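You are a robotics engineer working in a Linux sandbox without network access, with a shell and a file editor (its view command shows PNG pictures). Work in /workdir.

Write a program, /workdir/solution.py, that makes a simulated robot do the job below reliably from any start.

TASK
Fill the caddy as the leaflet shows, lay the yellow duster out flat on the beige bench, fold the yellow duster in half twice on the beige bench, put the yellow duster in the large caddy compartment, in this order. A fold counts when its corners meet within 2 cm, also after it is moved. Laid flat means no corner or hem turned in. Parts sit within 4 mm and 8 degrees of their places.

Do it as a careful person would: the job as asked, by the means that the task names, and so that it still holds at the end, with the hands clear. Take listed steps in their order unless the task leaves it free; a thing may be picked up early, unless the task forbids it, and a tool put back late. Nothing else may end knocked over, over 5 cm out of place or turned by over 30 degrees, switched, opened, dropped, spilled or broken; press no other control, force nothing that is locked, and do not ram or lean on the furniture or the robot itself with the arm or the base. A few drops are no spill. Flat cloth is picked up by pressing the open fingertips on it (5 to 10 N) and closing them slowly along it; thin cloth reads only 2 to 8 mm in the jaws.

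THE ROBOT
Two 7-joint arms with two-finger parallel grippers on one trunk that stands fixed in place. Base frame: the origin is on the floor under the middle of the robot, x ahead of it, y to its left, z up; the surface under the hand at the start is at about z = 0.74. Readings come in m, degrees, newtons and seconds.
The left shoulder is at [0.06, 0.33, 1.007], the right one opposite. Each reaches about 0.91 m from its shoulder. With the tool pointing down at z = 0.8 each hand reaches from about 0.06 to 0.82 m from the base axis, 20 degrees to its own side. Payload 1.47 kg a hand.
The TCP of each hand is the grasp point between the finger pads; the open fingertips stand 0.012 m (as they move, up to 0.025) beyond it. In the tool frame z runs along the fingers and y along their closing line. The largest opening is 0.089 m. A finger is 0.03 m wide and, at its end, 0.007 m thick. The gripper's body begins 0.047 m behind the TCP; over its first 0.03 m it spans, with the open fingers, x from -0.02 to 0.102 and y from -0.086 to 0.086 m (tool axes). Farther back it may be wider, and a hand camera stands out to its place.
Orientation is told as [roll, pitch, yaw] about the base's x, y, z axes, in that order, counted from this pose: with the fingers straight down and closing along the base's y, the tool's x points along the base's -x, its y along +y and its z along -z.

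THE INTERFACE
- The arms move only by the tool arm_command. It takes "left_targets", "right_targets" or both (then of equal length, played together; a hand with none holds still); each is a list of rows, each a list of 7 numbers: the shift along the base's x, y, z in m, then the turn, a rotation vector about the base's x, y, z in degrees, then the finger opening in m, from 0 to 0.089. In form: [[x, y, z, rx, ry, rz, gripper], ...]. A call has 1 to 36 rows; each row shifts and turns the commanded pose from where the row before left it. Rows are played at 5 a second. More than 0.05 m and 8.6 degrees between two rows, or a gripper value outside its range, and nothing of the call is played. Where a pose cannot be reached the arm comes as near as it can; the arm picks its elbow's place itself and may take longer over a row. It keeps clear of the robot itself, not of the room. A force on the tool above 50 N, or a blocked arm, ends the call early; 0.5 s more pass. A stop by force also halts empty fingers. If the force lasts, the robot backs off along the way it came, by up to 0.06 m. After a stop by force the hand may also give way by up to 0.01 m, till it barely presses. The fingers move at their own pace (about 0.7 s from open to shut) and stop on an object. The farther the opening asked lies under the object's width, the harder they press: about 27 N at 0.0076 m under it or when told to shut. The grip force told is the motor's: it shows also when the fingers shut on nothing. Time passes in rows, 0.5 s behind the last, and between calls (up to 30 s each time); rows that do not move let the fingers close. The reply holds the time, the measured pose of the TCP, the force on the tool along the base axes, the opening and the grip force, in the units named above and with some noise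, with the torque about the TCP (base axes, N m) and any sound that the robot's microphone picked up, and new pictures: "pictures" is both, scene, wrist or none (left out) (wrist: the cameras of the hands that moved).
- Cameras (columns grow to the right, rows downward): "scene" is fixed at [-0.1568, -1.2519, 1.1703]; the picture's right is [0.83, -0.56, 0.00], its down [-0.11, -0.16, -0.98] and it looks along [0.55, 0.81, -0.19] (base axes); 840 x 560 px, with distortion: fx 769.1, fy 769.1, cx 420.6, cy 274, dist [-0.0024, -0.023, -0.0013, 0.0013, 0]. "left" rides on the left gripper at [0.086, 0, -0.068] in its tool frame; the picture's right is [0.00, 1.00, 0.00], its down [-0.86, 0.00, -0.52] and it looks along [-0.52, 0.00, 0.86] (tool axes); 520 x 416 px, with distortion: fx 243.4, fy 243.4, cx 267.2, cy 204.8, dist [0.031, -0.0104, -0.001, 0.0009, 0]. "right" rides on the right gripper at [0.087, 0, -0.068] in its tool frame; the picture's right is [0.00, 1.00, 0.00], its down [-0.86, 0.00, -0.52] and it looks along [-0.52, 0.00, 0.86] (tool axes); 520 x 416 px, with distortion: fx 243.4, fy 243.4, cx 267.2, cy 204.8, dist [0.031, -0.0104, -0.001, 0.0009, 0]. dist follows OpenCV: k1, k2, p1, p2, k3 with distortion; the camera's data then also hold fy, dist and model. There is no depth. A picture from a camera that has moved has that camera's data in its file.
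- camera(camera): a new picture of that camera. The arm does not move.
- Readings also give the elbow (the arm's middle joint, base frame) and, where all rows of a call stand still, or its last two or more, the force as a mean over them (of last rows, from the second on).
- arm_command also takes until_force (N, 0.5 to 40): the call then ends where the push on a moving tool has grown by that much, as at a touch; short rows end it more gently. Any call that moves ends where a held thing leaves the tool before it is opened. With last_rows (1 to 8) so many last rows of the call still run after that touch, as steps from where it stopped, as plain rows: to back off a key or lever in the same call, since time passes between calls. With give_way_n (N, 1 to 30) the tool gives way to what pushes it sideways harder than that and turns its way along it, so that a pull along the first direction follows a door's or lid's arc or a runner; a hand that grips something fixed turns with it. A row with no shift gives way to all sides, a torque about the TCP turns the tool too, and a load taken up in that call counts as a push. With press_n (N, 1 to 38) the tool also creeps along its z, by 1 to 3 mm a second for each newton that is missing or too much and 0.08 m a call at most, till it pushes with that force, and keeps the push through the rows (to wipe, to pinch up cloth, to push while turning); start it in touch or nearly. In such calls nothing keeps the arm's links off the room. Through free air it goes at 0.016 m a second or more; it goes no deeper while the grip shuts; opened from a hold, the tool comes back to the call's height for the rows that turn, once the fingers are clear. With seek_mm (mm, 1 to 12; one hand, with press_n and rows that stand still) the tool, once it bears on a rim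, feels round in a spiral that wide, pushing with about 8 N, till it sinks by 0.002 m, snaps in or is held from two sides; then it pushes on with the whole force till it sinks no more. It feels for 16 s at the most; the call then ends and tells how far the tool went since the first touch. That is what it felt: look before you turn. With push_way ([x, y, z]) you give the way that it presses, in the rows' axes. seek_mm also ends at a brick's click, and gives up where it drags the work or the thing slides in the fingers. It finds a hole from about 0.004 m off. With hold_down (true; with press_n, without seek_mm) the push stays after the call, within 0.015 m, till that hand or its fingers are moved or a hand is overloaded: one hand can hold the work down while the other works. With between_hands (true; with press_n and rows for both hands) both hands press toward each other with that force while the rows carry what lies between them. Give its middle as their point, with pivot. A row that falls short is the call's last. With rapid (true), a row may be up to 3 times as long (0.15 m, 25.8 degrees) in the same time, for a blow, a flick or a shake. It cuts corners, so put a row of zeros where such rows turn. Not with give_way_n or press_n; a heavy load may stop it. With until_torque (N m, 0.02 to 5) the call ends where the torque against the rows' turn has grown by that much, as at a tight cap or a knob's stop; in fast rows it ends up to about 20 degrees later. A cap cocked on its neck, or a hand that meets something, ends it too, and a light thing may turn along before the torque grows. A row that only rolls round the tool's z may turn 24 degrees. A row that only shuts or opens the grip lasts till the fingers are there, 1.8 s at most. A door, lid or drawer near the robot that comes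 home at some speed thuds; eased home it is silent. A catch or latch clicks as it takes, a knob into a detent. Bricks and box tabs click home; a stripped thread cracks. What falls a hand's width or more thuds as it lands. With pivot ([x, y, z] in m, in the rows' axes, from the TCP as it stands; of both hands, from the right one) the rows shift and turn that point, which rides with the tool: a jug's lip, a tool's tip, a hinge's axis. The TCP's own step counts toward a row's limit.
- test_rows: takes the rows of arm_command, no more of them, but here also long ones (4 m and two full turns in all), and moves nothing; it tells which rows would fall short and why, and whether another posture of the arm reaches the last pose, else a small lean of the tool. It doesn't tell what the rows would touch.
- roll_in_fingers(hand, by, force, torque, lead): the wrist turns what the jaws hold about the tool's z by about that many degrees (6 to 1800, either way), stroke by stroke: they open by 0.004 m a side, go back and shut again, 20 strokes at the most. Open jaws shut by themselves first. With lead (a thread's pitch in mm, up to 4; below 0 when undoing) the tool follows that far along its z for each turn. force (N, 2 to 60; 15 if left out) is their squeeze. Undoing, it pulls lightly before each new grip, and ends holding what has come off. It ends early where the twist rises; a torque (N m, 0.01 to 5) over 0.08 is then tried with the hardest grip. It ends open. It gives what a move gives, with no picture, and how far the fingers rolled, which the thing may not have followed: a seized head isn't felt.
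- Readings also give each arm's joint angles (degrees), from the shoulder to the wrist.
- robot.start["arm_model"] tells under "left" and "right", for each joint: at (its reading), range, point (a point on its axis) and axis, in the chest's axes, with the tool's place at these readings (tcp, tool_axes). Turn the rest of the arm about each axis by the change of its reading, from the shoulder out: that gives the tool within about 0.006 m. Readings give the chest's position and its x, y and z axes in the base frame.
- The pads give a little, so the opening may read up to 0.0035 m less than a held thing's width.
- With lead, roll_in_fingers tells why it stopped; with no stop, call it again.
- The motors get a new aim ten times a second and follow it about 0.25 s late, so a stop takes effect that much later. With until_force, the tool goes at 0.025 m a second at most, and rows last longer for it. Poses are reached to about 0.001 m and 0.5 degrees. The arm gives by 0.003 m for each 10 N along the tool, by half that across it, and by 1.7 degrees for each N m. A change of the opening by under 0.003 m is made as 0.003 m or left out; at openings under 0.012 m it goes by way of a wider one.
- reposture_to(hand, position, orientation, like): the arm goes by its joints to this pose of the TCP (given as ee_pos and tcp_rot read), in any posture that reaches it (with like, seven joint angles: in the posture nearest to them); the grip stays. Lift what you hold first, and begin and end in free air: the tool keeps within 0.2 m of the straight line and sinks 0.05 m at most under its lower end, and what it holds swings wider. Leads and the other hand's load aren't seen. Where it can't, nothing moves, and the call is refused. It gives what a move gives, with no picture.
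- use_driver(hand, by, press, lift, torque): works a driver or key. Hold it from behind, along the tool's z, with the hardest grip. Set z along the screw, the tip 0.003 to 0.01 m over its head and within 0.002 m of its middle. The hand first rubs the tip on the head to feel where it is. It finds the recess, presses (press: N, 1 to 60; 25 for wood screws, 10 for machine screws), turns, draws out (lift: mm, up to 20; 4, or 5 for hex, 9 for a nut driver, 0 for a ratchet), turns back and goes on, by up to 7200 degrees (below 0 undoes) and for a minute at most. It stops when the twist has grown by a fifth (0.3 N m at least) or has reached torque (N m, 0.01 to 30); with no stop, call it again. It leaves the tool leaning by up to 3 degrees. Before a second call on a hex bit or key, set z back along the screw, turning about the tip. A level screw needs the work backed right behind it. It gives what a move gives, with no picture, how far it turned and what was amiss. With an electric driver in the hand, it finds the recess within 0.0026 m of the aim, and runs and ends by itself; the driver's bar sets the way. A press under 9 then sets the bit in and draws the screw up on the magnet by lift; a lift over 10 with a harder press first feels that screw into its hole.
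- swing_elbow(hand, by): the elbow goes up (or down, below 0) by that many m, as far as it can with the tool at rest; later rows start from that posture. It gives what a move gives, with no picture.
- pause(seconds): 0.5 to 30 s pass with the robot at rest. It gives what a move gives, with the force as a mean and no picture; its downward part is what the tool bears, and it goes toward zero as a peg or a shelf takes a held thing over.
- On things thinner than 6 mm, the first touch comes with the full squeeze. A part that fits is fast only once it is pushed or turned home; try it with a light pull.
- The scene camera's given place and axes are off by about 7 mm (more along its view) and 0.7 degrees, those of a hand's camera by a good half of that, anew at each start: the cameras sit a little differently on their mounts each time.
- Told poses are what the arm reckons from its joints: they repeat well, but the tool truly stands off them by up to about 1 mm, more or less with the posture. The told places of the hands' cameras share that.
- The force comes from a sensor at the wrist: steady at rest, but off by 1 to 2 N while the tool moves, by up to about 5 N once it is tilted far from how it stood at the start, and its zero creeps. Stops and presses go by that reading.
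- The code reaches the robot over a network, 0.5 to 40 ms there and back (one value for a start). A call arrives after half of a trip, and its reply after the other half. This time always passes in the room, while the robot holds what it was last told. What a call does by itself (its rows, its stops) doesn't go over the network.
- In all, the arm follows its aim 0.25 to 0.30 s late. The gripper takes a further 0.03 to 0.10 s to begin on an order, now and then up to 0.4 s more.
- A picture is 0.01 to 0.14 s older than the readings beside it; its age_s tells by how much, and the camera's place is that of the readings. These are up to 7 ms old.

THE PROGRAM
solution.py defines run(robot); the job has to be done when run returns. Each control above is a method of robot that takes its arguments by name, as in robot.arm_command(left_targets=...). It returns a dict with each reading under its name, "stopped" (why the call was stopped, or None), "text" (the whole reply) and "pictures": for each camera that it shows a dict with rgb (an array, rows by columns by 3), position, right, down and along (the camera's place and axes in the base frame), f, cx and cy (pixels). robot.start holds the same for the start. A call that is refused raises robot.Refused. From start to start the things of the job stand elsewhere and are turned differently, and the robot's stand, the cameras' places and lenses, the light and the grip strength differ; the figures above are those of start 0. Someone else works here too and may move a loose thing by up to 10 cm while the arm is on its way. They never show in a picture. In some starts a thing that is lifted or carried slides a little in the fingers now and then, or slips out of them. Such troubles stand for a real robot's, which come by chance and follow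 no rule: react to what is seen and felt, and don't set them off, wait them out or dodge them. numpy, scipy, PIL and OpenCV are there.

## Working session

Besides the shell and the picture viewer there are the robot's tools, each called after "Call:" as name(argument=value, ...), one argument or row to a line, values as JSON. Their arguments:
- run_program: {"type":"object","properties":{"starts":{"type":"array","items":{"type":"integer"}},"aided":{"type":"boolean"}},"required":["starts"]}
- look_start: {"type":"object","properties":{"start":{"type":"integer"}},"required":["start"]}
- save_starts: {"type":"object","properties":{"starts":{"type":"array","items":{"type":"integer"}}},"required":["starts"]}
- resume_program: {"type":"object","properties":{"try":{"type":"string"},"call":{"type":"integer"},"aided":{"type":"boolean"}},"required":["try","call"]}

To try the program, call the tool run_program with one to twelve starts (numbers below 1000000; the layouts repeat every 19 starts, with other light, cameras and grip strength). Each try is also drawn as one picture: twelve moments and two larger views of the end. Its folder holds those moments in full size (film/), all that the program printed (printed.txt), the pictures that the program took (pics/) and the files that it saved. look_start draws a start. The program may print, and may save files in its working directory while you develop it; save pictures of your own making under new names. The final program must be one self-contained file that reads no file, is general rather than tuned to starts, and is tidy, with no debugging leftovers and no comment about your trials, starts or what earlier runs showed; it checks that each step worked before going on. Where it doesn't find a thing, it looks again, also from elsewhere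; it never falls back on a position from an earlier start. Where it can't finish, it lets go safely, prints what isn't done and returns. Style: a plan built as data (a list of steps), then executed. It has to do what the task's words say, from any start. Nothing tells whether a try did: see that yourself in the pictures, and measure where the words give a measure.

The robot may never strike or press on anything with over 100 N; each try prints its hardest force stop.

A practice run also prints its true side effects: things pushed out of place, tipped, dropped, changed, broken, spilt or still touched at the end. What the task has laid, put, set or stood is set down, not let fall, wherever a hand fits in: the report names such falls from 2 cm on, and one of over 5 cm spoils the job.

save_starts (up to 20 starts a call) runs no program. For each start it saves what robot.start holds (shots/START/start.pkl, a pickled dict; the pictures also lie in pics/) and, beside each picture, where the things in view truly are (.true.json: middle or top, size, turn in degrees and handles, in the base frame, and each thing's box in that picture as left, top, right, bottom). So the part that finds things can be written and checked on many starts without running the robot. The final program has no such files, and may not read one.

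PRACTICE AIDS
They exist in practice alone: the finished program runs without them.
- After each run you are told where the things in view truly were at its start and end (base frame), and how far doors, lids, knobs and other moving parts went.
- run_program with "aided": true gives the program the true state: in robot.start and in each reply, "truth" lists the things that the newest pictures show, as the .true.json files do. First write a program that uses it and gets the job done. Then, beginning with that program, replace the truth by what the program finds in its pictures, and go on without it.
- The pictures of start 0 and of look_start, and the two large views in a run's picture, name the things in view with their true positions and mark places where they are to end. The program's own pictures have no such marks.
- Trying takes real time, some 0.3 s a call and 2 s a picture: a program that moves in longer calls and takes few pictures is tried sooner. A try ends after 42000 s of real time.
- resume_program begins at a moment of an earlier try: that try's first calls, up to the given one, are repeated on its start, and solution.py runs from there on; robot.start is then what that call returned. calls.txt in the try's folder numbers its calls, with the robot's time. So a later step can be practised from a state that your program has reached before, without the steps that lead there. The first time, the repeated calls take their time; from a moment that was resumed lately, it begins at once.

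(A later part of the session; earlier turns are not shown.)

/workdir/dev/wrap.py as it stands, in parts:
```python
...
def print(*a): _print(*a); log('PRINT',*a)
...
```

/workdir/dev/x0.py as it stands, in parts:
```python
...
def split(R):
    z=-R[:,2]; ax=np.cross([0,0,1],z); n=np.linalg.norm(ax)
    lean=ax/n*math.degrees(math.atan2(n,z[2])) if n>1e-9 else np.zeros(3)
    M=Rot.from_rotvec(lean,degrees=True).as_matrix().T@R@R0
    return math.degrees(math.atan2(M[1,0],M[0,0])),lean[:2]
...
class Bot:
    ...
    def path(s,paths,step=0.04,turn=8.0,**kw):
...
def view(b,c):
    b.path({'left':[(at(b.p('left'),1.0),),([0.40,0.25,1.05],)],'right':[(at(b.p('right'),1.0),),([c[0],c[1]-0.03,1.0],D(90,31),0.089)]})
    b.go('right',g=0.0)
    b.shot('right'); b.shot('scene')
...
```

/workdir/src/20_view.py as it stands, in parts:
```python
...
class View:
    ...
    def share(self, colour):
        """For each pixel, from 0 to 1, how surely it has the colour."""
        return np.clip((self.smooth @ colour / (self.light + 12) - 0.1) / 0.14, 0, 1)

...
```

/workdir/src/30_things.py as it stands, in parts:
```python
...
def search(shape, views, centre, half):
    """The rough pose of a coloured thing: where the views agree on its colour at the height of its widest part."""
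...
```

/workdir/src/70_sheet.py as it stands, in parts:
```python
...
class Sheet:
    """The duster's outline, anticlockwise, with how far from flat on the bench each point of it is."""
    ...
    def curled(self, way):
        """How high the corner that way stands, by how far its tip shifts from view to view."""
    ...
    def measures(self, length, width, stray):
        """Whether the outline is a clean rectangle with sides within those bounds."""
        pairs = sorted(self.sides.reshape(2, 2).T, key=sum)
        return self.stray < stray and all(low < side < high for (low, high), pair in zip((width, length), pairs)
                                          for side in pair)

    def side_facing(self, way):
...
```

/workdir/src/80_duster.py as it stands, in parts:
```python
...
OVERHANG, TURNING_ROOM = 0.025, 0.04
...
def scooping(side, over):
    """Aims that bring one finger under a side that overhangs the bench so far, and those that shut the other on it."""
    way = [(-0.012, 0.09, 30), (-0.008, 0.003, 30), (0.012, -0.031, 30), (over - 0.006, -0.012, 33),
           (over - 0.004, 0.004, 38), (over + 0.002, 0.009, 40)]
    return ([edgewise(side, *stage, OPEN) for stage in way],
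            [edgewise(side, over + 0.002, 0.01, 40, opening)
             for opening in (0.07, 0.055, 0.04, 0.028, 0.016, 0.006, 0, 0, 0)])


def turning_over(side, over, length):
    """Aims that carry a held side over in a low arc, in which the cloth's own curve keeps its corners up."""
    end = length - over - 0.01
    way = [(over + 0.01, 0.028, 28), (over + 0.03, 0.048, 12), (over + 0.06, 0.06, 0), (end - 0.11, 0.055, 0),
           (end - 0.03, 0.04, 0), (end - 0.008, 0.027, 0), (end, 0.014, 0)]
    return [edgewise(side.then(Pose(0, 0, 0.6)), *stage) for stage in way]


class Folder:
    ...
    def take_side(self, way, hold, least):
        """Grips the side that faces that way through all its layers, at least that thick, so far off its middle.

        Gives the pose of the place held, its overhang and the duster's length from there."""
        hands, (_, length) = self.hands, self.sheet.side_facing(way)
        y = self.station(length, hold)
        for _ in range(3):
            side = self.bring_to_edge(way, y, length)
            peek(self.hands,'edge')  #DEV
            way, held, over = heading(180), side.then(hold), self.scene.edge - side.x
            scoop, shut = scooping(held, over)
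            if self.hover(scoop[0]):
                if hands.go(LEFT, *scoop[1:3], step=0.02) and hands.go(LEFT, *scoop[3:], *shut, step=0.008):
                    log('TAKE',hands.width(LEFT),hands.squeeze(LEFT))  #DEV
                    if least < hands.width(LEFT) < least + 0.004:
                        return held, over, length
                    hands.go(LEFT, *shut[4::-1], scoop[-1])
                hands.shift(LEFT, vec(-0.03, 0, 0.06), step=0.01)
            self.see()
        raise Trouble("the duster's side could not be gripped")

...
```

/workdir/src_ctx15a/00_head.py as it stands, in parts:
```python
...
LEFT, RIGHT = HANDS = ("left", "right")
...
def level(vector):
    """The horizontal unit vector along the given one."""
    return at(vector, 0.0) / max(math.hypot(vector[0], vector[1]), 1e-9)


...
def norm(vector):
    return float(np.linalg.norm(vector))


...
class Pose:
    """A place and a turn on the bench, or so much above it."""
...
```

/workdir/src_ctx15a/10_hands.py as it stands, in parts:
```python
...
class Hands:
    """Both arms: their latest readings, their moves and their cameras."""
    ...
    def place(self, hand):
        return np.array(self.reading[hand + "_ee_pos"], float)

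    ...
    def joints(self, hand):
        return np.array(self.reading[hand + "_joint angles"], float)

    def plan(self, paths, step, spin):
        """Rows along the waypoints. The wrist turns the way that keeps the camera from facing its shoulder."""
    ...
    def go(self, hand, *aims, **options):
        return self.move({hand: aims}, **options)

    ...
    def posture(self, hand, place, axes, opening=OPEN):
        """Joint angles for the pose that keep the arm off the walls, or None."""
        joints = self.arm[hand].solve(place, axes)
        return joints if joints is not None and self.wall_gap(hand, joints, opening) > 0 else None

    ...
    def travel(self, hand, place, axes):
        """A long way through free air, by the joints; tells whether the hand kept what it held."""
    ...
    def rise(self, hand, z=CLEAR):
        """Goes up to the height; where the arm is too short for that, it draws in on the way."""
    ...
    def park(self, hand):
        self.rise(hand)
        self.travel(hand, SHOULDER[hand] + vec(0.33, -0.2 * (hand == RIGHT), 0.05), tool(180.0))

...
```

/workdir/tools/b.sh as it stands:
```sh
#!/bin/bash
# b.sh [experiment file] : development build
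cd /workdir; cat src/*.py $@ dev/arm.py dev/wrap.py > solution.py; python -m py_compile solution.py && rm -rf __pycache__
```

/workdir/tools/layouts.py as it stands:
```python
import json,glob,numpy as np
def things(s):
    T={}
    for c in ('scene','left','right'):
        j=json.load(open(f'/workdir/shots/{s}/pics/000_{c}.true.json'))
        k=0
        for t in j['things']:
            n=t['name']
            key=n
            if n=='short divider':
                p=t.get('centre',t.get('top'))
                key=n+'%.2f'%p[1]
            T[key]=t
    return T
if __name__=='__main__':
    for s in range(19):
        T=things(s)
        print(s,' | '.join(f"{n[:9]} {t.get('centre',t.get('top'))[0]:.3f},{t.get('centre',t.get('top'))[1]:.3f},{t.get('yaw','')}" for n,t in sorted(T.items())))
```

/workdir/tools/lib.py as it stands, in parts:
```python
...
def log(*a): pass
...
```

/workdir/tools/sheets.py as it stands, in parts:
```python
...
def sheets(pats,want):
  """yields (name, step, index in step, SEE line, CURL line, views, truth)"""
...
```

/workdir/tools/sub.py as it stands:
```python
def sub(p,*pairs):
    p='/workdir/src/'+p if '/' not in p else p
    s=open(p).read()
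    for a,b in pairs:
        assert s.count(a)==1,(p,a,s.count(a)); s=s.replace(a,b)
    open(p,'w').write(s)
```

```bash
cd /workdir && sed -n '528,538p;585,594p;1841,1850p;1863,1900p' runs/091_start549/log.txt | cut -c1-420; for d in runs/091_start5* runs/088_start50*; do grep -m1 "^SIDE" $d/log.txt 2>/dev/null | awk -v d=$d '{print d, $0}'; done; python tools/layouts.py 2>/dev/null | head -25
```

```text
SIDE (204.4,19.4,0.21) 0.3053 0.0246
  #390 camera scene peek<take_side<quarter
PEEK edge open 0.53 top 0.746 gaps [301, 2, 298, 7, 302, 297] [[152, 4, 2], [-149, -1, -1], [-150, -2, -2], [148, -2, 0]]
  #391 586s/700 travel<hover<take_side l:[0.2251 0.0354 0.8629] [-29.8  0.1 90.4] F[-0.3 -0.8 0.4] T[ 0.1 -0.01 0.05] w0.0889 j[72, -20, 2, 159, -45, 41, 19]
  #392 587s/701 grip<hover<take_side l:[0.2252 0.0353 0.863 ] [-29.8  0.1 90.3] F[-0.2 -0.4 0.3] T[0.06 0.  0.03] w0.0889 j[72, -20, 2, 159, -45, 41, 19]
  #393 camera left unmoved<hover<take_side
  #394 589s/705 take_side<quarter<execute l:[0.248 0.0357 0.7436] [-29.9  0.1 90.4] F[-0.4 -0.2 0.5] T[ 0.03 -0.01 0.01] w0.0889 j[63, 8, 2, 154, -82, 28, 52]
  #395 594s/719 take_side<quarter<execute l:[0.2168 0.0354 0.7705] [-40.3 -0.2 90.1] F[ 0.1 -0.4 2.3] T[ 0.06 -0.03 0.03] w0.0029 j[70, 4, 10, 156, -77, 42, 59]
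TAKE 0.0029 28.0
  #396 599s/746 quarter<execute l:[0.4773 0.0398 0.7796] [-0.1 0.3 90.7] F[-1.3 0.6 3.4] T[-0.05 -0.03 0. ] w0.0029 j[54, 25, -19, 120, 13, 37, -64]
  #397 600s/752 grip<let_fall_flat<quarter l:[0.4768 0.04  0.7779] [-0.1 0.3 90.7] F[ 0.1 0.1 -0.2] T[-0.02 0.02 0.01] w0.0208 j[54, 25, -19, 120, 14, 37, -64]
SIDE (202.2,20.6,-0.27) 0.1541 0.0268
  #435 camera scene peek<take_side<stow
PEEK edge open 0.27 top 0.758 gaps [2, 4, 7, 6, 6, 7] [[-1, 2, 0], [-1, 2, 2], [-1, -2, 4], [4, -2, -1]]
  #436 660s/844 travel<hover<take_side l:[0.223 0.0509 0.8629] [-29.9  0.1 89.7] F[-0.4 0.  0.1] T[ 0.  -0.04 0. ] w0.0889 j[71, -23, 2, 162, -45, 41, 18]
  #437 661s/845 grip<hover<take_side l:[0.2231 0.0505 0.8628] [-29.9  0.  89.7] F[-0.3 -0.1 -0.3] T[ 0.01 -0.06 0.01] w0.0889 j[71, -23, 2, 162, -45, 41, 18]
  #438 camera left unmoved<hover<take_side
  #439 663s/847 take_side<stow<execute l:[0.2446 0.0508 0.7447] [-30.  0.  89.6] F[-0.4 -0.4 0.1] T[ 0.05 -0.04 0.03] w0.0889 j[60, 6, 4, 156, -84, 27, 54] left hand out of reach, approached as far as the arm can: row 7 (row 7: the arm would meet the robot's body; short by 0.004 m and 0.0 degrees)
  #440 665s/850 take_side<stow<execute l:[0.214 0.0509 0.8043] [-29.9  0.  89.6] F[-0.5 -0.2 -0.1] T[ 0.03 -0.07 0.01] w0.0889 j[65, -11, 8, 163, -58, 32, 34]
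  #441 667s/852 rise<see<take_side l:[0.2147 0.0509 0.9508] [-29.8  0.1 89.6] F[-0.7 -0.3 0.3] T[ 0.02 -0.08 0.01] w0.0889 j[75, -36, 3, 156, -33, 57, 5]
  #442 668s/852 travel<park<see r:[ 0.3899 -0.5301 1.057 ] [ 0.1 -0.2 180. ] F[-0.1 0.4 0.2] T[-0.05 -0.04 0. ] w0.02 j[-30, -18, -1, 120, -1, 78, -31]
SIDE (203.1,21.7,-0.86) 0.1514 0.0259
  #1465 camera scene peek<take_side<stow
PEEK edge open 0.27 top 0.767 gaps [19, 20, 4, 5, 3, 18] [[0, 5, -1], [-2, -7, 14], [2, 3, -3], [0, 0, -2]]
  #1466 2765s/4265 travel<hover<take_side l:[0.2238 0.0513 0.8624] [-30.1 -0.2 88.9] F[-0.1 -0.6 0.5] T[0.09 0.03 0.07] w0.0884 j[70, -24, 3, 163, -46, 40, 17]
  #1467 2766s/4266 grip<hover<take_side l:[0.2239 0.0512 0.8626] [-30.1 -0.1 88.8] F[-0.4 -0.8 0.6] T[0.11 0.01 0.08] w0.0884 j[70, -24, 3, 163, -46, 40, 17]
  #1468 camera left unmoved<hover<take_side
  #1469 2768s/4268 take_side<stow<execute l:[0.2464 0.0512 0.7447] [-30.2 -0.1 89.3] F[-0.3 -0.9 0.7] T[0.12 0.02 0.08] w0.0884 j[60, 6, 4, 156, -85, 27, 54] left hand out of reach, approached as far as the arm can: row 7 (row 7: the arm would meet the robot's body; short by 0.004 m and 0.0 degrees)
  #1470 2770s/4270 take_side<stow<execute l:[0.2153 0.0518 0.8051] [-30.1 -0.1 89.3] F[-0.3 -0.7 0.3] T[ 0.09 -0.01 0.06] w0.0884 j[64, -11, 8, 163, -59, 32, 33]
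  #1471 2772s/4272 rise<see<take_side l:[0.2156 0.0516 0.9499] [-30.  -0.1 89.3] F[-0.5 -0.8 0.2] T[ 0.11 -0.04 0.07] w0.0884 j[75, -36, 4, 156, -33, 57, 5]
  #1472 2773s/4272 travel<park<see r:[ 0.3899 -0.5297 1.0571] [ 0.2  0.1 180. ] F[0.2 0.4 0.3] T[-0.04 0.03 0.04] w0.0195 j[-30, -18, -1, 121, 0, 77, -31]
SEE 0.26 0.0057 [156. 150. 147. 157.] curl 26 blunt 6.6 ruf 0 open 0.27 top 0.767 gaps [19, 20, 4, 5, 3, 18] at [0.206 0.092] z [-1, 14, -3, -2]
CURL [26, -1, 0, 3] ([-1, -1, 14, 14], 0.27)
SIDE (203.1,21.8,-0.96) 0.1517 0.0259
  #1485 camera scene peek<take_side<stow
PEEK edge open 0.27 top 0.767 gaps [19, 20, 4, 5, 3, 18] [[0, 5, -1], [-2, -7, 14], [2, 3, -3], [0, 0, -2]]
  #1486 2794s/4288 travel<hover<take_side l:[0.2235 0.0513 0.8624] [-29.9 -0.3 88.9] F[-0.3 -0.4 0.7] T[0.06 0.01 0.04] w0.0884 j[70, -24, 3, 163, -45, 40, 17]
  #1487 2795s/4288 grip<hover<take_side l:[0.2237 0.0512 0.8628] [-29.9 -0.3 88.8] F[-0.2 -0.7 0.5] T[0.1 0.01 0.06] w0.0884 j[70, -24, 3, 163, -45, 40, 17]
  #1488 camera left unmoved<hover<take_side
  #1489 2797s/4291 take_side<stow<execute l:[0.2476 0.0513 0.7434] [-30.1  0.  88.9] F[-0.4 -0.5 0.5] T[ 0.07 -0.02 0.06] w0.0884 j[59, 7, 4, 156, -86, 27, 54]
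  #1490 2801s/4304 take_side<stow<execute l:[0.2162 0.0519 0.7716] [-40.  0. 89.] F[ 0.4 -1.  2.6] T[ 0.1 -0.05 0.08] w0.0044 j[66, 0, 13, 160, -79, 40, 59]
TAKE 0.0044 28.1
  #1491 2805s/4321 stow<execute l:[0.3177 0.0496 1.064 ] [-10.1  0.2 89.2] F[-0.3 -0.6 -0.2] T[ 0.08 -0.09 0.03] w0.0044 j[73, -26, -17, 127, -16, 73, -29]
  #1492 2807s/4335 travel<stow<execute l:[0.4365 0.4645 1.0742] [-10.  -0.2 88.9] F[-0.3 -0.3 -0.3] T[ 0.04 -0.09 0.02] w0.0044 j[-23, -23, 1, 124, 4, 69, -114]
  #1493 2808s/4339 wait<sight_caddy<stow l:[0.4366 0.4642 1.0742] [-10.  -0.2 89. ] F[-0.2 -0.4 0. ] T[ 0.06 -0.07 0.02] w0.0044 j[-23, -23, 1, 124, 4, 69, -114]
  #1494 camera left sight_caddy<stow<execute
caddy 1 1.0
CADDY (512.3,377.6,-0.94) (512.0,379.0,-1.00) 0.0044
  #1495 2811s/4355 stow<execute l:[0.5668 0.4598 0.9288] [-10.  -0.3 88.9] F[-0.5 -0.4 0.6] T[ 0.04 -0.09 0.02] w0.0044 j[-20, 6, 5, 119, 3, 45, -108]
  #1496 2816s/4381 stow<execute l:[0.4687 0.462 0.787 ] [-10.2  0.2 89. ] F[-0.6 0.1 4.8] T[ 0.02 -0.09 0.03] w0.0044 j[-22, 8, 4, 146, 10, 17, -119]
  #1497 2818s/4389 grip<let_fall_flat<stow l:[0.4687 0.4621 0.7866] [-10.4  0.2 89.1] F[-0.3 -0.5 0.3] T[ 0.07 -0.02 0.02] w0.0216 j[-22, 8, 4, 146, 10, 17, -119]
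  #1498 2820s/4394 let_fall_flat<stow<execute l:[0.4677 0.4616 0.8347] [-10.  0.4 89.1] F[-0.3 -0.4 0.1] T[ 0.05 -0.05 0.02] w0.0213 j[-22, 0, 4, 145, 8, 26, -117]
  #1499 2821s/4395 rise<look_from<check_stowed l:[0.4675 0.4615 0.9494] [-10.  0.4 89.1] F[-0.6 -0.5 0.2] T[ 0.05 -0.08 0.04] w0.0216 j[-22, -13, 3, 136, 6, 48, -114]
  #1500 2824s/4396 travel<look_from<check_stowed l:[0.4567 0.4314 1.0438] [  0.1  23.1 -179.9] F[-0.5 -0.6 0.2] T[ 0.08 -0.05 0.03] w0.0216 j[-17, -30, 0, 140, 9, 48, -22]
  #1501 2824s/4397 wait<look_from<check_stowed l:[0.4569 0.4315 1.0438] [  0.1  23.1 -180. ] F[-0.5 -0.7 0.7] T[ 0.09 -0.02 0.05] w0.0216 j[-18, -30, 0, 140, 9, 48, -22]
  #1502 camera left look_from<check_stowed<stow
  #1503 2827s/4399 travel<look_from<check_stowed l:[0.5135 0.4882 1.0441] [ 0. 23. 90.] F[-0.8 0.  0.7] T[ 0.03 -0.1  0.06] w0.0216 j[-26, 8, -3, 95, 20, 89, -122]
  #1504 2828s/4400 wait<look_from<check_stowed l:[0.5134 0.4881 1.044 ] [ 0.1 23. 90.1] F[-1. -0.1 0.6] T[ 0.04 -0.12 0.07] w0.0216 j[-26, 8, -3, 95, 20, 89, -122]
  #1505 camera left look_from<check_stowed<stow
  #1506 2833s/4403 travel<look_from<check_stowed l:[0.4937 0.3785 1.0436] [  0.2  22.9 -109.9] F[-0.2 -0.7 0.1] T[ 0.09 -0.01 0.01] w0.0216 j[3, -14, 1, 123, -24, 66, 83]
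  #1507 2833s/4404 wait<look_from<check_stowed l:[0.4938 0.3786 1.0436] [  0.2  22.9 -109.9] F[ 0. -0.8 0.3] T[0.1 0.02 0.03] w0.0216 j[3, -14, 1, 123, -24, 66, 83]
  #1508 camera left look_from<check_stowed<stow
caddy 3 1.0
  #1509 camera scene peek<check_stowed<stow
PEEK stowed open 0.26 top 0.775 gaps [17, 18, 4, 5, 8, 15] [[1, 5, 6], [4, -5, 19], [-5, 0, 4], [-1, 0, 6]]
STOWED 0.249 0.0058 [154. 153. 153. 137.] ruf 0 [[-67.0, -65.0], [87.0, -68.0], [71.0, 85.0], [-82.0, 71.0]] open 0.26 top 0.775 gaps [17, 18, 4, 5, 8, 15] at [0.436 0.5  ] z [6, 19, 4, 6]
STEP check the caddy once more
  #1510 2836s/4407 grip<review<execute l:[0.4938 0.3786 1.0436] [  0.2  22.9 -109.9] F[-0.1 -0.2 0.3] T[0.01 0.01 0.01] w0.0889 j[3, -14, 1, 123, -24, 66, 83]
  #1511 2840s/4410 travel<look_from<look_at l:[0.467 0.2031 0.9781] [ 0.  0.1 60.1] F[-0.3 -0.2 0.4] T[ 0.03 -0.03 0.01] w0.0889 j[22, -9, -5, 124, -1, 64, -102]
runs/091_start540 SIDE (611.5,-173.5,89.71) 0.3064 -0.1813
runs/091_start542 SIDE (607.2,-174.2,89.28) 0.308 -0.1775
runs/091_start543 SIDE (510.6,-172.7,90.18) 0.3071 -0.181
runs/091_start544 SIDE (559.1,-213.1,90.05) 0.3073 -0.1796
runs/091_start545 SIDE (460.6,-153.4,90.04) 0.3072 -0.1805
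runs/091_start546 SIDE (411.3,-213.0,90.49) 0.307 -0.1821
runs/091_start549 SIDE (411.7,-312.6,90.29) 0.3061 -0.1827
runs/091_start550 SIDE (561.1,-213.5,90.48) 0.3076 -0.182
runs/091_start551 SIDE (559.5,-313.4,90.10) 0.3067 -0.1808
0 beige ben 0.680,-0.430,-90.0 | caddy 0.663,0.255,-90.0 | cream cle 0.545,0.462,-123.0 | glass spr 0.418,0.305,104.0 | large cad 0.663,0.309,-90.0 | long divi 0.494,0.260,-90.0 | pink spon 0.414,0.114,27.0 | short div 0.529,0.194,-90.0 | short div 0.529,0.326,-90.0 | yellow du 0.604,-0.171,
1 beige ben 0.530,-0.280,-90.0 | caddy 0.520,0.410,-90.0 | cream cle 0.355,0.600,-24.0 | glass spr 0.267,0.348,-33.0 | large cad 0.520,0.464,-90.0 | leaflet 0.734,0.410,-90.0 | long divi 0.344,0.410,-90.0 | pink spon 0.293,0.475,-78.0 | short div 0.379,0.344,-90.0 | short div 0.379,0.476,-90.0 | yellow du 0.482,-0.068,
2 beige ben 0.680,-0.230,-90.0 | caddy 0.670,0.460,-90.0 | cream cle 0.434,0.617,155.0 | glass spr 0.426,0.305,151.0 | large cad 0.670,0.514,-90.0 | long divi 0.494,0.460,-90.0 | pink spon 0.424,0.471,-117.0 | short div 0.529,0.394,-90.0 | short div 0.529,0.526,-90.0 | yellow du 0.633,0.038,
3 beige ben 0.580,-0.230,-90.0 | caddy 0.561,0.490,-89.0 | cream cle 0.339,0.668,144.0 | glass spr 0.333,0.311,-95.0 | large cad 0.560,0.544,-89.0 | leaflet 0.789,0.489,-88.0 | long divi 0.394,0.460,-90.0 | pink spon 0.331,0.466,-115.0 | short div 0.429,0.394,-90.0 | short div 0.429,0.526,-90.0 | yellow du 0.487,0.067,
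4 beige ben 0.630,-0.330,-90.0 | caddy 0.615,0.353,-89.0 | cream cle 0.391,0.382,-74.0 | glass spr 0.370,0.515,87.0 | large cad 0.614,0.407,-89.0 | leaflet 0.834,0.360,-90.0 | long divi 0.444,0.360,-90.0 | pink spon 0.375,0.137,70.0 | short div 0.479,0.294,-90.0 | short div 0.479,0.426,-90.0 | yellow du 0.549,-0.035,
5 beige ben 0.730,-0.280,-90.0 | caddy 0.708,0.440,-89.0 | cream cle 0.463,0.535,-171.0 | glass spr 0.477,0.217,55.0 | large cad 0.708,0.494,-89.0 | long divi 0.544,0.410,-90.0 | pink spon 0.485,0.324,-73.0 | short div 0.579,0.344,-90.0 | short div 0.579,0.476,-90.0 | yellow du 0.657,-0.018,
6 beige ben 0.530,-0.380,-90.0 | caddy 0.516,0.277,-91.0 | cream cle 0.266,0.286,172.0 | glass spr 0.266,0.065,151.0 | large cad 0.516,0.331,-91.0 | leaflet 0.734,0.310,-90.0 | long divi 0.344,0.310,-90.0 | pink spon 0.302,0.515,37.0 | short div 0.379,0.244,-90.0 | short div 0.379,0.376,-90.0 | yellow du 0.484,-0.109,
7 beige ben 0.680,-0.330,-90.0 | caddy 0.650,0.412,-89.0 | cream cle 0.429,0.312,-50.0 | glass spr 0.388,0.132,117.0 | large cad 0.649,0.466,-89.0 | long divi 0.494,0.360,-90.0 | pink spon 0.425,0.469,-73.0 | short div 0.529,0.294,-90.0 | short div 0.529,0.426,-90.0 | yellow du 0.572,-0.124,
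8 beige ben 0.730,-0.280,-90.0 | caddy 0.720,0.410,-90.0 | cream cle 0.464,0.323,174.0 | glass spr 0.494,0.250,73.0 | large cad 0.720,0.464,-90.0 | long divi 0.544,0.410,-90.0 | pink spon 0.468,0.408,-100.0 | short div 0.579,0.344,-90.0 | short div 0.579,0.476,-90.0 | yellow du 0.698,0.001,
9 beige ben 0.580,-0.330,-90.0 | caddy 0.562,0.346,-89.0 | cream cle 0.401,0.561,145.0 | glass spr 0.318,0.144,154.0 | large cad 0.561,0.400,-89.0 | leaflet 0.784,0.344,-91.0 | long divi 0.394,0.360,-90.0 | pink spon 0.344,0.295,-81.0 | short div 0.429,0.294,-90.0 | short div 0.429,0.426,-90.0 | yellow du 0.504,-0.068,
10 beige ben 0.730,-0.280,-90.0 | caddy 0.712,0.426,-92.0 | cream cle 0.522,0.608,111.0 | glass spr 0.473,0.320,35.0 | large cad 0.714,0.480,-92.0 | long divi 0.544,0.410,-90.0 | pink spon 0.476,0.415,-88.0 | short div 0.579,0.344,-90.0 | short div 0.579,0.476,-90.0 | yellow du 0.682,-0.030,
11 beige ben 0.630,-0.280,-90.0 | caddy 0.620,0.410,-90.0 | cream cle 0.448,0.591,69.0 | glass spr 0.387,0.310,-43.0 | large cad 0.620,0.464,-90.0 | leaflet 0.834,0.410,-90.0 | long divi 0.444,0.410,-90.0 | pink spon 0.396,0.421,-100.0 | short div 0.479,0.344,-90.0 | short div 0.479,0.476,-90.0 | yellow du 0.525,-0.057,
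12 beige ben 0.680,-0.330,-90.0 | caddy 0.670,0.360,-90.0 | cream cle 0.420,0.539,-168.0 | glass spr 0.592,0.572,-27.0 | large cad 0.670,0.414,-90.0 | long divi 0.494,0.360,-90.0 | pink spon 0.424,0.184,-71.0 | short div 0.529,0.294,-90.0 | short div 0.529,0.426,-90.0 | yellow du 0.630,-0.079,
13 beige ben 0.580,-0.230,-90.0 | caddy 0.570,0.460,-90.0 | cream cle 0.338,0.617,-140.0 | glass spr 0.332,0.344,164.0 | large cad 0.570,0.514,-90.0 | leaflet 0.790,0.447,-90.0 | long divi 0.394,0.460,-90.0 | pink spon 0.333,0.425,161.0 | short div 0.429,0.394,-90.0 | short div 0.429,0.526,-90.0 | yellow du 0.463,0.045,
14 beige ben 0.530,-0.230,-90.0 | caddy 0.520,0.460,-90.0 | cream cle 0.338,0.665,-159.0 | glass spr 0.273,0.223,-165.0 | large cad 0.520,0.514,-90.0 | leaflet 0.734,0.460,-90.0 | long divi 0.344,0.460,-90.0 | pink spon 0.282,0.423,104.0 | short div 0.379,0.394,-90.0 | short div 0.379,0.526,-90.0 | yellow du 0.482,0.011,
15 beige ben 0.630,-0.280,-90.0 | caddy 0.620,0.410,-90.0 | cream cle 0.452,0.600,1.0 | glass spr 0.393,0.277,11.0 | large cad 0.620,0.464,-90.0 | long divi 0.444,0.410,-90.0 | pink spon 0.375,0.453,114.0 | short div 0.479,0.344,-90.0 | short div 0.479,0.476,-90.0 | yellow du 0.498,-0.036,
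16 beige ben 0.530,-0.180,-90.0 | caddy 0.520,0.510,-90.0 | cream cle 0.278,0.668,-139.0 | glass spr 0.271,0.252,86.0 | large cad 0.520,0.564,-90.0 | leaflet 0.734,0.510,-90.0 | long divi 0.344,0.510,-90.0 | pink spon 0.374,0.703,97.0 | short div 0.379,0.444,-90.0 | short div 0.379,0.576,-90.0 | yellow du 0.469,0.072,
17 beige ben 0.530,-0.330,-90.0 | caddy 0.513,0.381,-91.0 | cream cle 0.282,0.455,11.0 | glass spr 0.290,0.200,93.0 | large cad 0.514,0.435,-91.0 | leaflet 0.736,0.365,-90.0 | long divi 0.344,0.360,-90.0 | pink spon 0.294,0.306,-90.0 | short div 0.379,0.294,-90.0 | short div 0.379,0.426,-90.0 | yellow du 0.421,-0.046,
18 beige ben 0.680,-0.330,-90.0 | caddy 0.660,0.400,-88.0 | cream cle 0.502,0.583,12.0 | glass spr 0.420,0.340,-147.0 | large cad 0.658,0.454,-88.0 | long divi 0.494,0.360,-90.0 | pink spon 0.426,0.461,109.0 | short div 0.529,0.294,-90.0 | short div 0.529,0.426,-90.0 | yellow du 0.647,-0.094,
```

```bash
cd /workdir && cat dev/h.py | head -50; cat > dev/t.py <<'EOF'

def run(robot):
    H=Hands(robot); H.park(RIGHT)
    for y in (0.05,0.03,0.01,-0.01,-0.03,-0.05,-0.08,-0.11):
        for edge in (0.23,0.22,0.21):
            held=Pose(edge-OVERHANG,y,0)
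            scoop,shut=scooping(held,OVERHANG)
            aims=scoop+turning_over(held,OVERHANG,0.305)
            ok=[int(H.posture(LEFT,a.place,a.axes,a.opening) is not None) for a in aims]
            if not ok[0]:
                print(y,edge,ok); continue
            H.rise(LEFT,scoop[0].place[2]); H.travel(LEFT,scoop[0].place,scoop[0].axes)
            rows=H.plan({LEFT:aims[1:]},0.03,8.0)[LEFT][:36]
            r=robot.test_rows(left_targets=rows)
            print(y,edge,ok,np.round(H.joints(LEFT)),len(rows),r['text'][:260].replace('\n',' | '))
EOF
tools/b.sh dev/t.py
```

```text
def run(robot):
    H=Hands(robot); S=Scene(H); F=Folder(H,S); H.park(RIGHT); S.survey()
    n=int(abs(robot.start['left_ee_pos'][0])*1e4)
    for k in range(4):
        try:
            log('STEP lay'); F.spread(); log('STEP x')
            if robot.clock>800: break
            F.halve()
            if (n+k)%2: F.quarter()
        except Trouble as t: print(t)
```

Call:
run_program(
  starts=[549],
  aided=true,
)

```text
start 549: the program ran to its end; ended at 26 s after 49 calls; force stops 0; side effects: none; picture: runs/092_start549/film.png
truly, at the start (base frame, m): caddy middle [0.513, 0.381, 0.765], turned -91.0 degrees; long divider middle [0.344, 0.36, 0.765], turned -90.0 degrees; short divider middle [0.379, 0.426, 0.765], turned -90.0 degrees; short divider middle [0.379, 0.294, 0.765], turned -90.0 degrees; glass spray bottle middle [0.29, 0.2, 0.816], turned 93.0 degrees; cream cleaner bottle middle [0.282, 0.455, 0.811], turned 11.0 degrees; pink sponge middle [0.294, 0.306, 0.77], turned -90.0 degrees; yellow duster middle [0.421, -0.046, 0.754], its own corners [[0.487, 0.004, 0.741], [0.531, -0.067, 0.748], [0.316, -0.07, 0.741], [0.348, 0.083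, 0.741]], 41% lying open; beige bench top [0.53, -0.33, 0.74], turned -90.0 degrees; large caddy compartment top [0.514, 0.435, 0.743], turned -91.0 degrees; leaflet middle [0.736, 0.365, 0.873], turned -90.0 degrees
truly, at the end (base frame, m): caddy middle [0.513, 0.381, 0.765], turned -91.0 degrees; long divider middle [0.344, 0.36, 0.765], turned -90.0 degrees; short divider middle [0.379, 0.426, 0.765], turned -90.0 degrees; short divider middle [0.379, 0.294, 0.765], turned -90.0 degrees; glass spray bottle middle [0.29, 0.2, 0.816], turned 93.0 degrees; cream cleaner bottle middle [0.282, 0.455, 0.811], turned 11.0 degrees; pink sponge middle [0.294, 0.306, 0.77], turned -90.0 degrees; yellow duster middle [0.421, -0.046, 0.754], its own corners [[0.487, 0.004, 0.741], [0.531, -0.067, 0.748], [0.316, -0.07, 0.741], [0.348, 0.083, 0.741]], 41% lying open; beige bench top [0.53, -0.33, 0.74], turned -90.0 degrees; large caddy compartment top [0.514, 0.435, 0.743], turned -91.0 degrees
t pose)
-0.03 0.23 [1, 1, 1, 1, 1, 1, 1, 1, 1, 1, 1, 1, 1] [ 72.  -7.   5. 147. -46.  42.  22.] 22 every row is in reach
-0.03 0.22 [1, 1, 1, 1, 1, 1, 1, 1, 1, 1, 1, 1, 1] [ 72.  -7.   6. 147. -45.  43.  23.] 22 left hand would fall short: row 5 (row 5: the arm would meet the robot's body; short by 0.006 m and 0.0 degrees; another posture of the arm reaches the last pose)
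-0.03 0.21 [1, 1, 1, 1, 1, 1, 1, 1, 1, 1, 1, 1, 1] [ 73.  -7.   7. 147. -44.  44.  24.] 22 left hand would fall short: row 4, 5 (row 4: the arm would meet the robot's body; short by 0.02 m and 0.0 degrees; another posture of the arm reaches the last pose)
-0.05 0.23 [1, 1, 1, 1, 1, 1, 1, 1, 1, 1, 1, 1, 1] [ 72.  -3.   6. 143. -45.  43.  22.] 22 every row is in reach
-0.05 0.22 [1, 1, 1, 1, 1, 1, 1, 1, 1, 1, 1, 1, 1] [ 72.  -4.   7. 143. -45.  44.  24.] 22 left hand would fall short: row 5 (row 5: the arm would meet the robot's body; short by 0.006 m and 0.0 degrees; another posture of the arm reaches the last pose)
-0.05 0.21 [1, 1, 1, 1, 1, 1, 1, 1, 1, 1, 1, 1, 1] [ 73.  -4.   8. 143. -44.  44.  24.] 22 left hand would fall short: row 4, 5 (row 4: the arm would meet the robot's body; short by 0.02 m and 0.0 degrees; another posture of the arm reaches the last pose)
-0.08 0.23 [1, 1, 1, 1, 1, 1, 1, 1, 1, 1, 1, 1, 1] [ 72.   2.   7. 137. -45.  44.  23.] 22 every row is in reach
-0.08 0.22 [1, 1, 1, 1, 1, 1, 1, 1, 1, 1, 1, 1, 1] [ 72.   2.   8. 137. -45.  45.  24.] 22 left hand would fall short: row 5 (row 5: the arm would meet the robot's body; short by 0.006 m and 0.0 degrees; another posture of the arm reaches the last pose)
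-0.08 0.21 [1, 1, 1, 1, 1, 1, 1, 1, 1, 1, 1, 1, 1] [ 73.   2.   9. 137. -44.  46.  25.] 22 left hand would fall short: row 4, 5 (row 4: the arm would meet the robot's body; short by 0.02 m and 0.0 degrees; another posture of the arm reaches the last pose)
-0.11 0.23 [1, 1, 1, 1, 1, 1, 1, 1, 1, 1, 1, 1, 1] [ 72.   7.   8. 131. -45.  46.  23.] 22 every row is in reach
-0.11 0.22 [1, 1, 1, 1, 1, 1, 1, 1, 1, 1, 1, 1, 1] [ 72.   7.   9. 131. -44.  47.  24.] 22 left hand would fall short: row 5 (row 5: the arm would meet the robot's body; short by 0.006 m and 0.0 degrees; another posture of the arm reaches the last pose)
-0.11 0.21 [1, 1, 1, 1, 1, 1, 1, 1, 1, 1, 1, 1, 1] [ 80.   6.   3. 131. -43.  47.  24.] 22 left hand would fall short: row 4, 5 (row 4: the arm would meet the robot's body; short by 0.02 m and 0.0 degrees; another posture of the arm reaches the last pose)
```

```bash
cd /workdir && cut -c1-260 runs/092_start549/printed.txt | sed 's/\[1, 1, 1, 1, 1, 1, 1, 1, 1, 1, 1, 1, 1\]//' | head -14
```

```text
0.05 0.23  [ 71. -23.   2. 162. -45.  41.  18.] 22 every row is in reach
0.05 0.22  [ 72. -23.   4. 162. -44.  42.  19.] 22 left hand would fall short: row 5 (row 5: the arm would meet the robot's body; short by 0.006 m and 0.0 degrees; another posture of the arm reaches the last pose)
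0.05 0.21  [ 75. -24.   3. 162. -44.  43.  20.] 22 left hand would fall short: row 4, 5 (row 4: the arm would meet the robot's body; short by 0.02 m and 0.0 degrees; another posture of the arm reaches the last pose)
0.03 0.23  [ 73. -18.   2. 158. -46.  41.  20.] 22 every row is in reach
0.03 0.22  [ 73. -19.   3. 159. -45.  42.  21.] 22 left hand would fall short: row 5 (row 5: the arm would meet the robot's body; short by 0.006 m and 0.0 degrees; another posture of the arm reaches the last pose)
0.03 0.21  [ 74. -19.   4. 159. -44.  43.  22.] 22 left hand would fall short: row 4, 5 (row 4: the arm would meet the robot's body; short by 0.02 m and 0.0 degrees; another posture of the arm reaches the last pose)
0.01 0.23  [ 72. -14.   3. 154. -46.  41.  21.] 22 every row is in reach
0.01 0.22  [ 73. -15.   4. 155. -45.  42.  22.] 22 left hand would fall short: row 5 (row 5: the arm would meet the robot's body; short by 0.006 m and 0.0 degrees; another posture of the arm reaches the last pose)
0.01 0.21  [ 74. -15.   5. 155. -44.  43.  23.] 22 left hand would fall short: row 4, 5 (row 4: the arm would meet the robot's body; short by 0.02 m and 0.0 degrees; another posture of the arm reaches the last pose)
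-0.01 0.23  [ 72. -10.   4. 151. -46.  42.  22.] 22 every row is in reach
-0.01 0.22  [ 73. -11.   5. 151. -45.  42.  23.] 22 left hand would fall short: row 5 (row 5: the arm would meet the robot's body; short by 0.006 m and 0.0 degrees; another posture of the arm reaches the last pose)
-0.01 0.21  [ 73. -11.   6. 151. -44.  43.  23.] 22 left hand would fall short: row 4, 5 (row 4: the arm would meet the robot's body; short by 0.02 m and 0.0 degrees; another posture of the arm reaches the last pose)
-0.03 0.23  [ 72.  -7.   5. 147. -46.  42.  22.] 22 every row is in reach
-0.03 0.22  [ 72.  -7.   6. 147. -45.  43.  23.] 22 left hand would fall short: row 5 (row 5: the arm would meet the robot's body; short by 0.006 m and 0.0 degrees; another posture of the arm reaches the last pose)
```

```bash
cd /workdir && cp -r src src_ctx17a && python - <<'EOF'
import sys
sys.path.insert(0,'tools')
from sub import sub
sub('80_duster.py',
 ("(-0.008, 0.003, 30), (0.012, -0.031, 30)","(-0.008, 0.003, 30), (0.011, -0.028, 30)"),
 ("""                if hands.go(LEFT, *scoop[1:3], step=0.02) and hands.go(LEFT, *scoop[3:], *shut, step=0.008):
""","""                hands.go(LEFT, *scoop[1:3], step=0.02)
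                if norm(hands.place(LEFT) - scoop[2].place) < 0.008 and hands.go(LEFT, *scoop[3:], *shut, step=0.008):
"""))
sub('70_sheet.py',
 ("""        return self.stray < stray and all(low < side < high for (low, high), pair in zip((width, length), pairs)
                                          for side in pair)
""","""        return self.stray < stray and all(low < min(pair) and max(pair) < min(high, min(pair) + 0.02)
                                          for (low, high), pair in zip((width, length), pairs))
"""))
EOF
cat tools/sheets.py | head -60; cat tools/curl.py | head -50; cat tools/qs.py | head -40
```

```text
from cal import *
def sheets(pats,want):
  """yields (name, step, index in step, SEE line, CURL line, views, truth)"""
  for f in sorted(sum((glob.glob('/workdir/runs/'+p+'/log.txt') for p in pats),[])):
    d,L,ld,R0=data(f); mount=np.array(eval(re.search(r'\[.*?\]',L[0])[0])); H=Hands.__new__(Hands); H.gains={LEFT:np.ones(3)}
    H.balance(LEFT,mk(R0[0],mount),tp([t for t in R0[0]['truth'] if t['name']=='caddy'][0]).world(grid((-0.02, -0.22), (0.12, 0.05), 0.005, BENCH))); cams=[]
    for i,l in enumerate(L):
        if l.startswith('STEP'): step=l[5:]; n=0
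        m=re.match(r'  #(\d+) camera left (\S+)',l)
        if m: cams.append(int(m[1]))
        if l.startswith('SEE'):
            n+=1; kind='quarter' if any(x.startswith('QUARTER') for x in L[i+1:i+3]) else 'flat' if step.startswith('lay') and float(l.split()[1])>1.0 else 'other'
            if kind in want:
                R=[ld(c) for c in cams[-4:]]; t=next(t for t in R[0]['truth'] if t['name']=='yellow duster')
                yield f'{d[-12:-9]}:{d[-3:]}#{cams[-1]}',l,[mk(r,mount,H.gains[LEFT]) for r in R],t
from lib import *
import re,os
rows=[]
for f in sorted(sum((glob.glob(f'/workdir/runs/{a}_*/log.txt') for a in sys.argv[1:]),[])):
    L=open(f).read().split('\n'); d=os.path.dirname(f)
    try: mount=np.array(eval(re.search(r'\[.*?\]',next(l for l in L if l.startswith('MOUNT')))[0])); cams=[]
    except StopIteration: continue
    for l in L:
        m=re.match(r'  #(\d+) camera left look_from<see<(\w+)',l)
        if m: cams.append(int(m[1])); kind=m[2]
        m=re.match(r'SEE .* open ([\d.]+)',l)
        if m and (float(m[1])>0.96 or kind=='quarter'):
            R=[pickle.load(open(d+'/v_%04d.pkl'%n,'rb')) for n in cams[-4:]]
            t=[t for t in R[0]['truth'] if t['name']=='yellow duster'][0]; C=np.array(t['own_corners'])
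            sh=Sheet([mk(r,mount) for r in R],np.array(t['centre']))
            if kind=='quarter': rows.append((4,C[:,2].max()*1000-741,sh.curled(FAR_LEFT)*1000,sh.blunt*1000))
            else: rows+=[(k,C[np.argmax(C@w),2]*1000-741,sh.curled(w)*1000,sh.blunt*1000) for k,w in enumerate(DIAGONALS)]
rows=np.array(rows); np.save('/tmp/curl.npy',rows)
for k in range(5):
    r=rows[rows[:,0]==k]; print(k,end=': ')
    for lo,hi in ((-1,2),(2,6),(6,10),(10,14),(14,18),(18,40)):
        s=r[(r[:,1]>=lo)&(r[:,1]<hi)]
        if len(s): print(f'z{lo}-{hi} n{len(s)} {s[:,2].min():.0f}..{np.median(s[:,2]):.0f}..{s[:,2].max():.0f}',end=' | ')
    print()
import re,glob,numpy as np,sys
rows=[]
for f in sorted(glob.glob('/workdir/runs/'+sys.argv[1]+'*/log.txt')):
    L=[l for l in open(f).read().split('\n') if not l.startswith('  #')]; S=[]; C=[]
    for i,l in enumerate(L):
        if l.startswith('SEE'): S.append(l); C.append('')
        if l.startswith('CURL'): C[-1]=l[5:]
        if l.startswith('HALVE'): fl=len(S)-1
        if l.startswith('QUARTER') and 'gaps' in S[-1] and ' z [' in S[-1]:
            g=max(eval(re.search(r'gaps (\[.*?\])',S[-1])[1])); z=eval(S[-1].split(' z ')[1]); k=int(np.argmax(z)); zf=eval(S[fl].split(' z ')[1]); zh=eval(S[fl+1].split(' z ')[1])
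            gh=sorted(eval(re.search(r'gaps (\[.*?\])',S[fl+1])[1]))[:2]; d=eval(re.search(r'gaps (\[.*?\])',S[fl])[1])[4:]
            rows.append((g,f[14:26].replace('_start',':'),'z',z,'flat',zf,'diag',d,'half',gh,'seen',C[fl].split(']')[0]+']',C[-1].split(']')[0]+']',re.search(r'at \[ *(\S+)',S[-1])[1]))
rows.sort(reverse=True); print(len(rows),[r[0] for r in rows])
for r in rows[:16]: print(*r)
```

```bash
cd /workdir && python - <<'EOF'
import re,glob,numpy as np
rows=[]
for f in sorted(glob.glob('runs/0[789]*/log.txt')):
    L=[l for l in open(f).read().split('\n') if not l.startswith('  #')]
    for i,l in enumerate(L):
        k=None
        if l.startswith('STOWED'): k='stow'
        if l.startswith('SEE') and any(x.startswith('QUARTER') for x in L[i+1:i+3]): k='quarter'
        if l.startswith('SEE') and any(x.startswith('PEEK halved') for x in L[i+1:i+3]): k='half'
        if k and 'gaps' in l:
            s=np.array([float(x) for x in re.search(r'\[(.*?)\]',l)[1].split()]); g=sorted(eval(re.search(r'gaps (\[.*?\])',l)[1]))
            rows.append((k,max(abs(s[0]-s[2]),abs(s[1]-s[3])),g[1] if k=='half' else g[-1],f[5:17]))
for k in ('half','quarter','stow'):
    r=sorted([x for x in rows if x[0]==k],key=lambda x:-x[1]); print(k,len(r),[(int(x[1]),x[2]) for x in r[:14]])
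EOF
cat > tools/curl2.py <<'EOF'
from sheets import *
from multiprocessing import Pool
def sights(self,way):
    corner = self.corner(way)
    out, near = level(corner - self.centre), np.linalg.norm(self.points - corner, axis=2) < 0.025
    return [((corner - view.eye) @ out / (view.eye - corner)[2], (self.points[near & (share > 0.5)] @ out).max()-corner@out, np.isnan(share[near]).mean()) if np.nanmax(np.nan_to_num(share[near]))>0.5 else (np.nan,np.nan,1) for view, share in zip(self.views, self.shares)]
def one(p):
    out=[]
    for name,l,views,t in sheets([p],('flat','quarter')):
        sh=Sheet(views,np.array(t['centre'])); C=np.array(t['own_corners']); q=float(l.split()[1])<0.5
        for k,w in enumerate(DIAGONALS[:1] if q else DIAGONALS):
            out.append((name,4 if q else k,(C[:,2].max() if q else C[np.argmax(C@w),2])*1000-741,sh.curled(w)*1000,sights(sh,w),max(norm(a-b) for a in C for b in C)*1000))
    return out
if __name__=='__main__':
    ps=[os.path.basename(d) for a in sys.argv[1:] for d in glob.glob(f'/workdir/runs/{a}') if glob.glob(d+'/v_*.pkl')]
    with Pool(8) as P: rows=sum(P.map(one,ps),[])
    pickle.dump(rows,open('/tmp/curl2.pkl','wb')); print(len(ps),len(rows))
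EOF
ls runs | sed 's/_start.*//' | uniq | tr '\n' ' '; echo; for r in 07 08 09; do ls runs/$r*/v_0004.pkl 2>/dev/null | sed 's/_start.*//' | uniq -c; done; head -20 tools/cal.py; head -20 tools/lib.py; nproc; df -h /workdir | tail -1
```

```text
half 84 [(25, 73), (23, 35), (13, 58), (13, 10), (13, 5), (11, 57), (10, 7), (8, 7), (8, 11), (7, 4), (7, 5), (7, 3), (7, 4), (6, 6)]
quarter 76 [(19, 75), (18, 39), (14, 19), (12, 12), (8, 16), (6, 11), (6, 8), (5, 11), (5, 12), (5, 10), (4, 15), (4, 6), (4, 5), (4, 13)]
stow 50 [(38, 10), (25, 19), (16, 18), (15, 14), (8, 14), (7, 41), (6, 12), (6, 13), (6, 10), (6, 8), (6, 12), (5, 13), (5, 8), (5, 8)]
002 003 004 005 006 007 008 009 010 011 012 013 014 015 016 017 018 019 020 021 022 023 024 025 026 027 028 029 030 031 032 033 034 035 036 037 038 039 040 041 042 043 044 045 046 047 048 049 050 051 052 053 054 055 056 057 058 059 060 061 062 063 064 065 066 067 068 069 070 071 072 073 074 075 079 080 081 082 083 084 085 087 088 089 090 091 092 
      5 runs/072
      3 runs/074
      4 runs/079
      1 runs/080
      5 runs/082
      4 runs/083
      7 runs/084
      3 runs/085
      9 runs/087
     11 runs/089
     10 runs/090
     12 runs/091
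"""calibration variants: prints the mount of each, against a reference fitted on true poses"""
from lib import *
import lib,re,os
RIM=box(*np.outer(CADDY_HALF,(-1,1)),[CADDY_RIM]); BOTH=box(*np.outer(CADDY_HALF,(-1,1)),[BENCH,CADDY_RIM])
def lg(*a):
    if a[0]=='caddy': lib.last=a[2]
lib.log=lg
def data(f):
    d=os.path.dirname(f); L=open(f).read().split('\n'); ld=lambda n:pickle.load(open(d+'/v_%04d.pkl'%n,'rb'))
    i=next(k for k,l in enumerate(L) if l.startswith('MOUNT'))
    R=[ld(int(m[1])) for m in (re.match(r'  #(\d+) camera left (\S+)',l) for l in L[:i]) if m]
    return d,L[i:],ld,R
def calib(R,steps):
    mount=np.zeros(6); s=Scene(None); CADDY.outline=RIM
    s.find_caddy([mk(R[0],mount)]); H=Hands.__new__(Hands); H.gains={LEFT:np.ones(3)}
    H.balance(LEFT,mk(R[0],mount),s.caddy.world(grid((-0.02, -0.22), (0.12, 0.05), 0.005, BENCH))); g=H.gains[LEFT]
    V=[mk(r,mount,g) for r in R[1:]]
    for o,n,reach,sl in steps:
        CADDY.outline=o; s.caddy,su=fit_outline(CADDY,V[:n],s.caddy,reach,sl)
    CADDY.outline=RIM
import glob,sys,pickle,json
for _f in sorted(glob.glob('/workdir/src/*.py')): exec(compile(open(_f).read(),_f,'exec'))
sys.path.insert(0,'/workdir/tools')
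from montage import montage
from views import load
from layouts import things as layout
np.set_printoptions(precision=4,suppress=True,linewidth=180)
def u8(rgb,gain=1.0): return np.clip(np.asarray(rgb)[...,::-1]*gain,0,255).astype(np.uint8).copy()
def show(ims,cols=3,scale=1.0,labs=None): montage(ims,cols,'/workdir/viz/m.png',scale,labs or [str(i) for i in range(len(ims))])
def mk(r,m,g=np.ones(3)):
    h=r['cam']; rd=r['reading']; ro,pi,ya=rd[h+'_tcp_rot']
    return View(r["pic"],m,g,[f@tool(ya,pi,ro).T+np.array(rd[h+'_ee_pos']) for f in finger_parts(rd[h+'_grip_width'])])
def err(p,t): return f"({(p.x-t['centre'][0])*1000:.1f},{(p.y-t['centre'][1])*1000:.1f},{wrap(p.yaw-t['yaw']-90):.1f})" if p else None
def tp(t): return Pose(*t['centre'][:2],t['yaw']+90)
def history(run,names=None):
    """prints the changes of the true poses over a run"""
    last={}
    for n,r in load(run).items():
        k=0
        for t in r['truth'] or []:
2
/dev/vda        252G   19G   63G  23% /
```

```bash
cd /workdir && grep -H "^STOWED" runs/0[789]*/log.txt | python -c "
import sys,re
for l in sys.stdin:
    s=[float(x) for x in re.search(r'\[(.*?)\]',l)[1].split()]
    if max(abs(s[0]-s[2]),abs(s[1]-s[3]))>12 or '41' in l.split('gaps')[-1].split(']')[0]: print(l[:260].strip())
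"; timeout 550 python tools/curl2.py '091_*' '090_*' '089_*'
```

```text
runs/084_start401/log.txt:STOWED 0.225 0.0075 [153. 152. 151. 114.] ruf 1079 [[-76.0, -42.0], [74.0, -72.0], [75.0, 80.0], [-76.0, 71.0]] open 0.24 top 0.782 gaps [5, 2, 5, 10, 6, 5] at [0.591 0.584] z [4, 8, 9, 11]
runs/087_start430/log.txt:STOWED 0.247 0.0062 [152. 151. 157. 136.] ruf 155 [[-64.0, -62.0], [88.0, -66.0], [82.0, 85.0], [-74.0, 73.0]] open 0.26 top 0.775 gaps [12, 8, 14, 7, 11, 10] at [0.598 0.482] z [4, 9, 7, 7]
runs/089_start517/log.txt:STOWED 0.234 0.0047 [154. 148. 154. 123.] ruf 26 [[-69.0, -47.0], [83.0, -67.0], [84.0, 82.0], [-69.0, 76.0]] open 0.24 top 0.778 gaps [17, 4, 13, 6, 19, 11] at [0.544 0.476] z [4, 14, 13, 6]
runs/090_start526/log.txt:STOWED 0.271 0.013 [154. 155. 161. 154.] ruf 287 [[-74.0, -78.0], [80.0, -78.0], [73.0, 77.0], [-88.0, 75.0]] open 0.28 top 0.769 gaps [28, 4, 17, 41, 25, 13] at [0.496 0.66 ] z [4, 6, 7, 4]
runs/091_start549/log.txt:STOWED 0.249 0.0058 [154. 153. 153. 137.] ruf 0 [[-67.0, -65.0], [87.0, -68.0], [71.0, 85.0], [-82.0, 71.0]] open 0.26 top 0.775 gaps [17, 18, 4, 5, 8, 15] at [0.436 0.5  ] z [6, 19, 4, 6]
34 196
```

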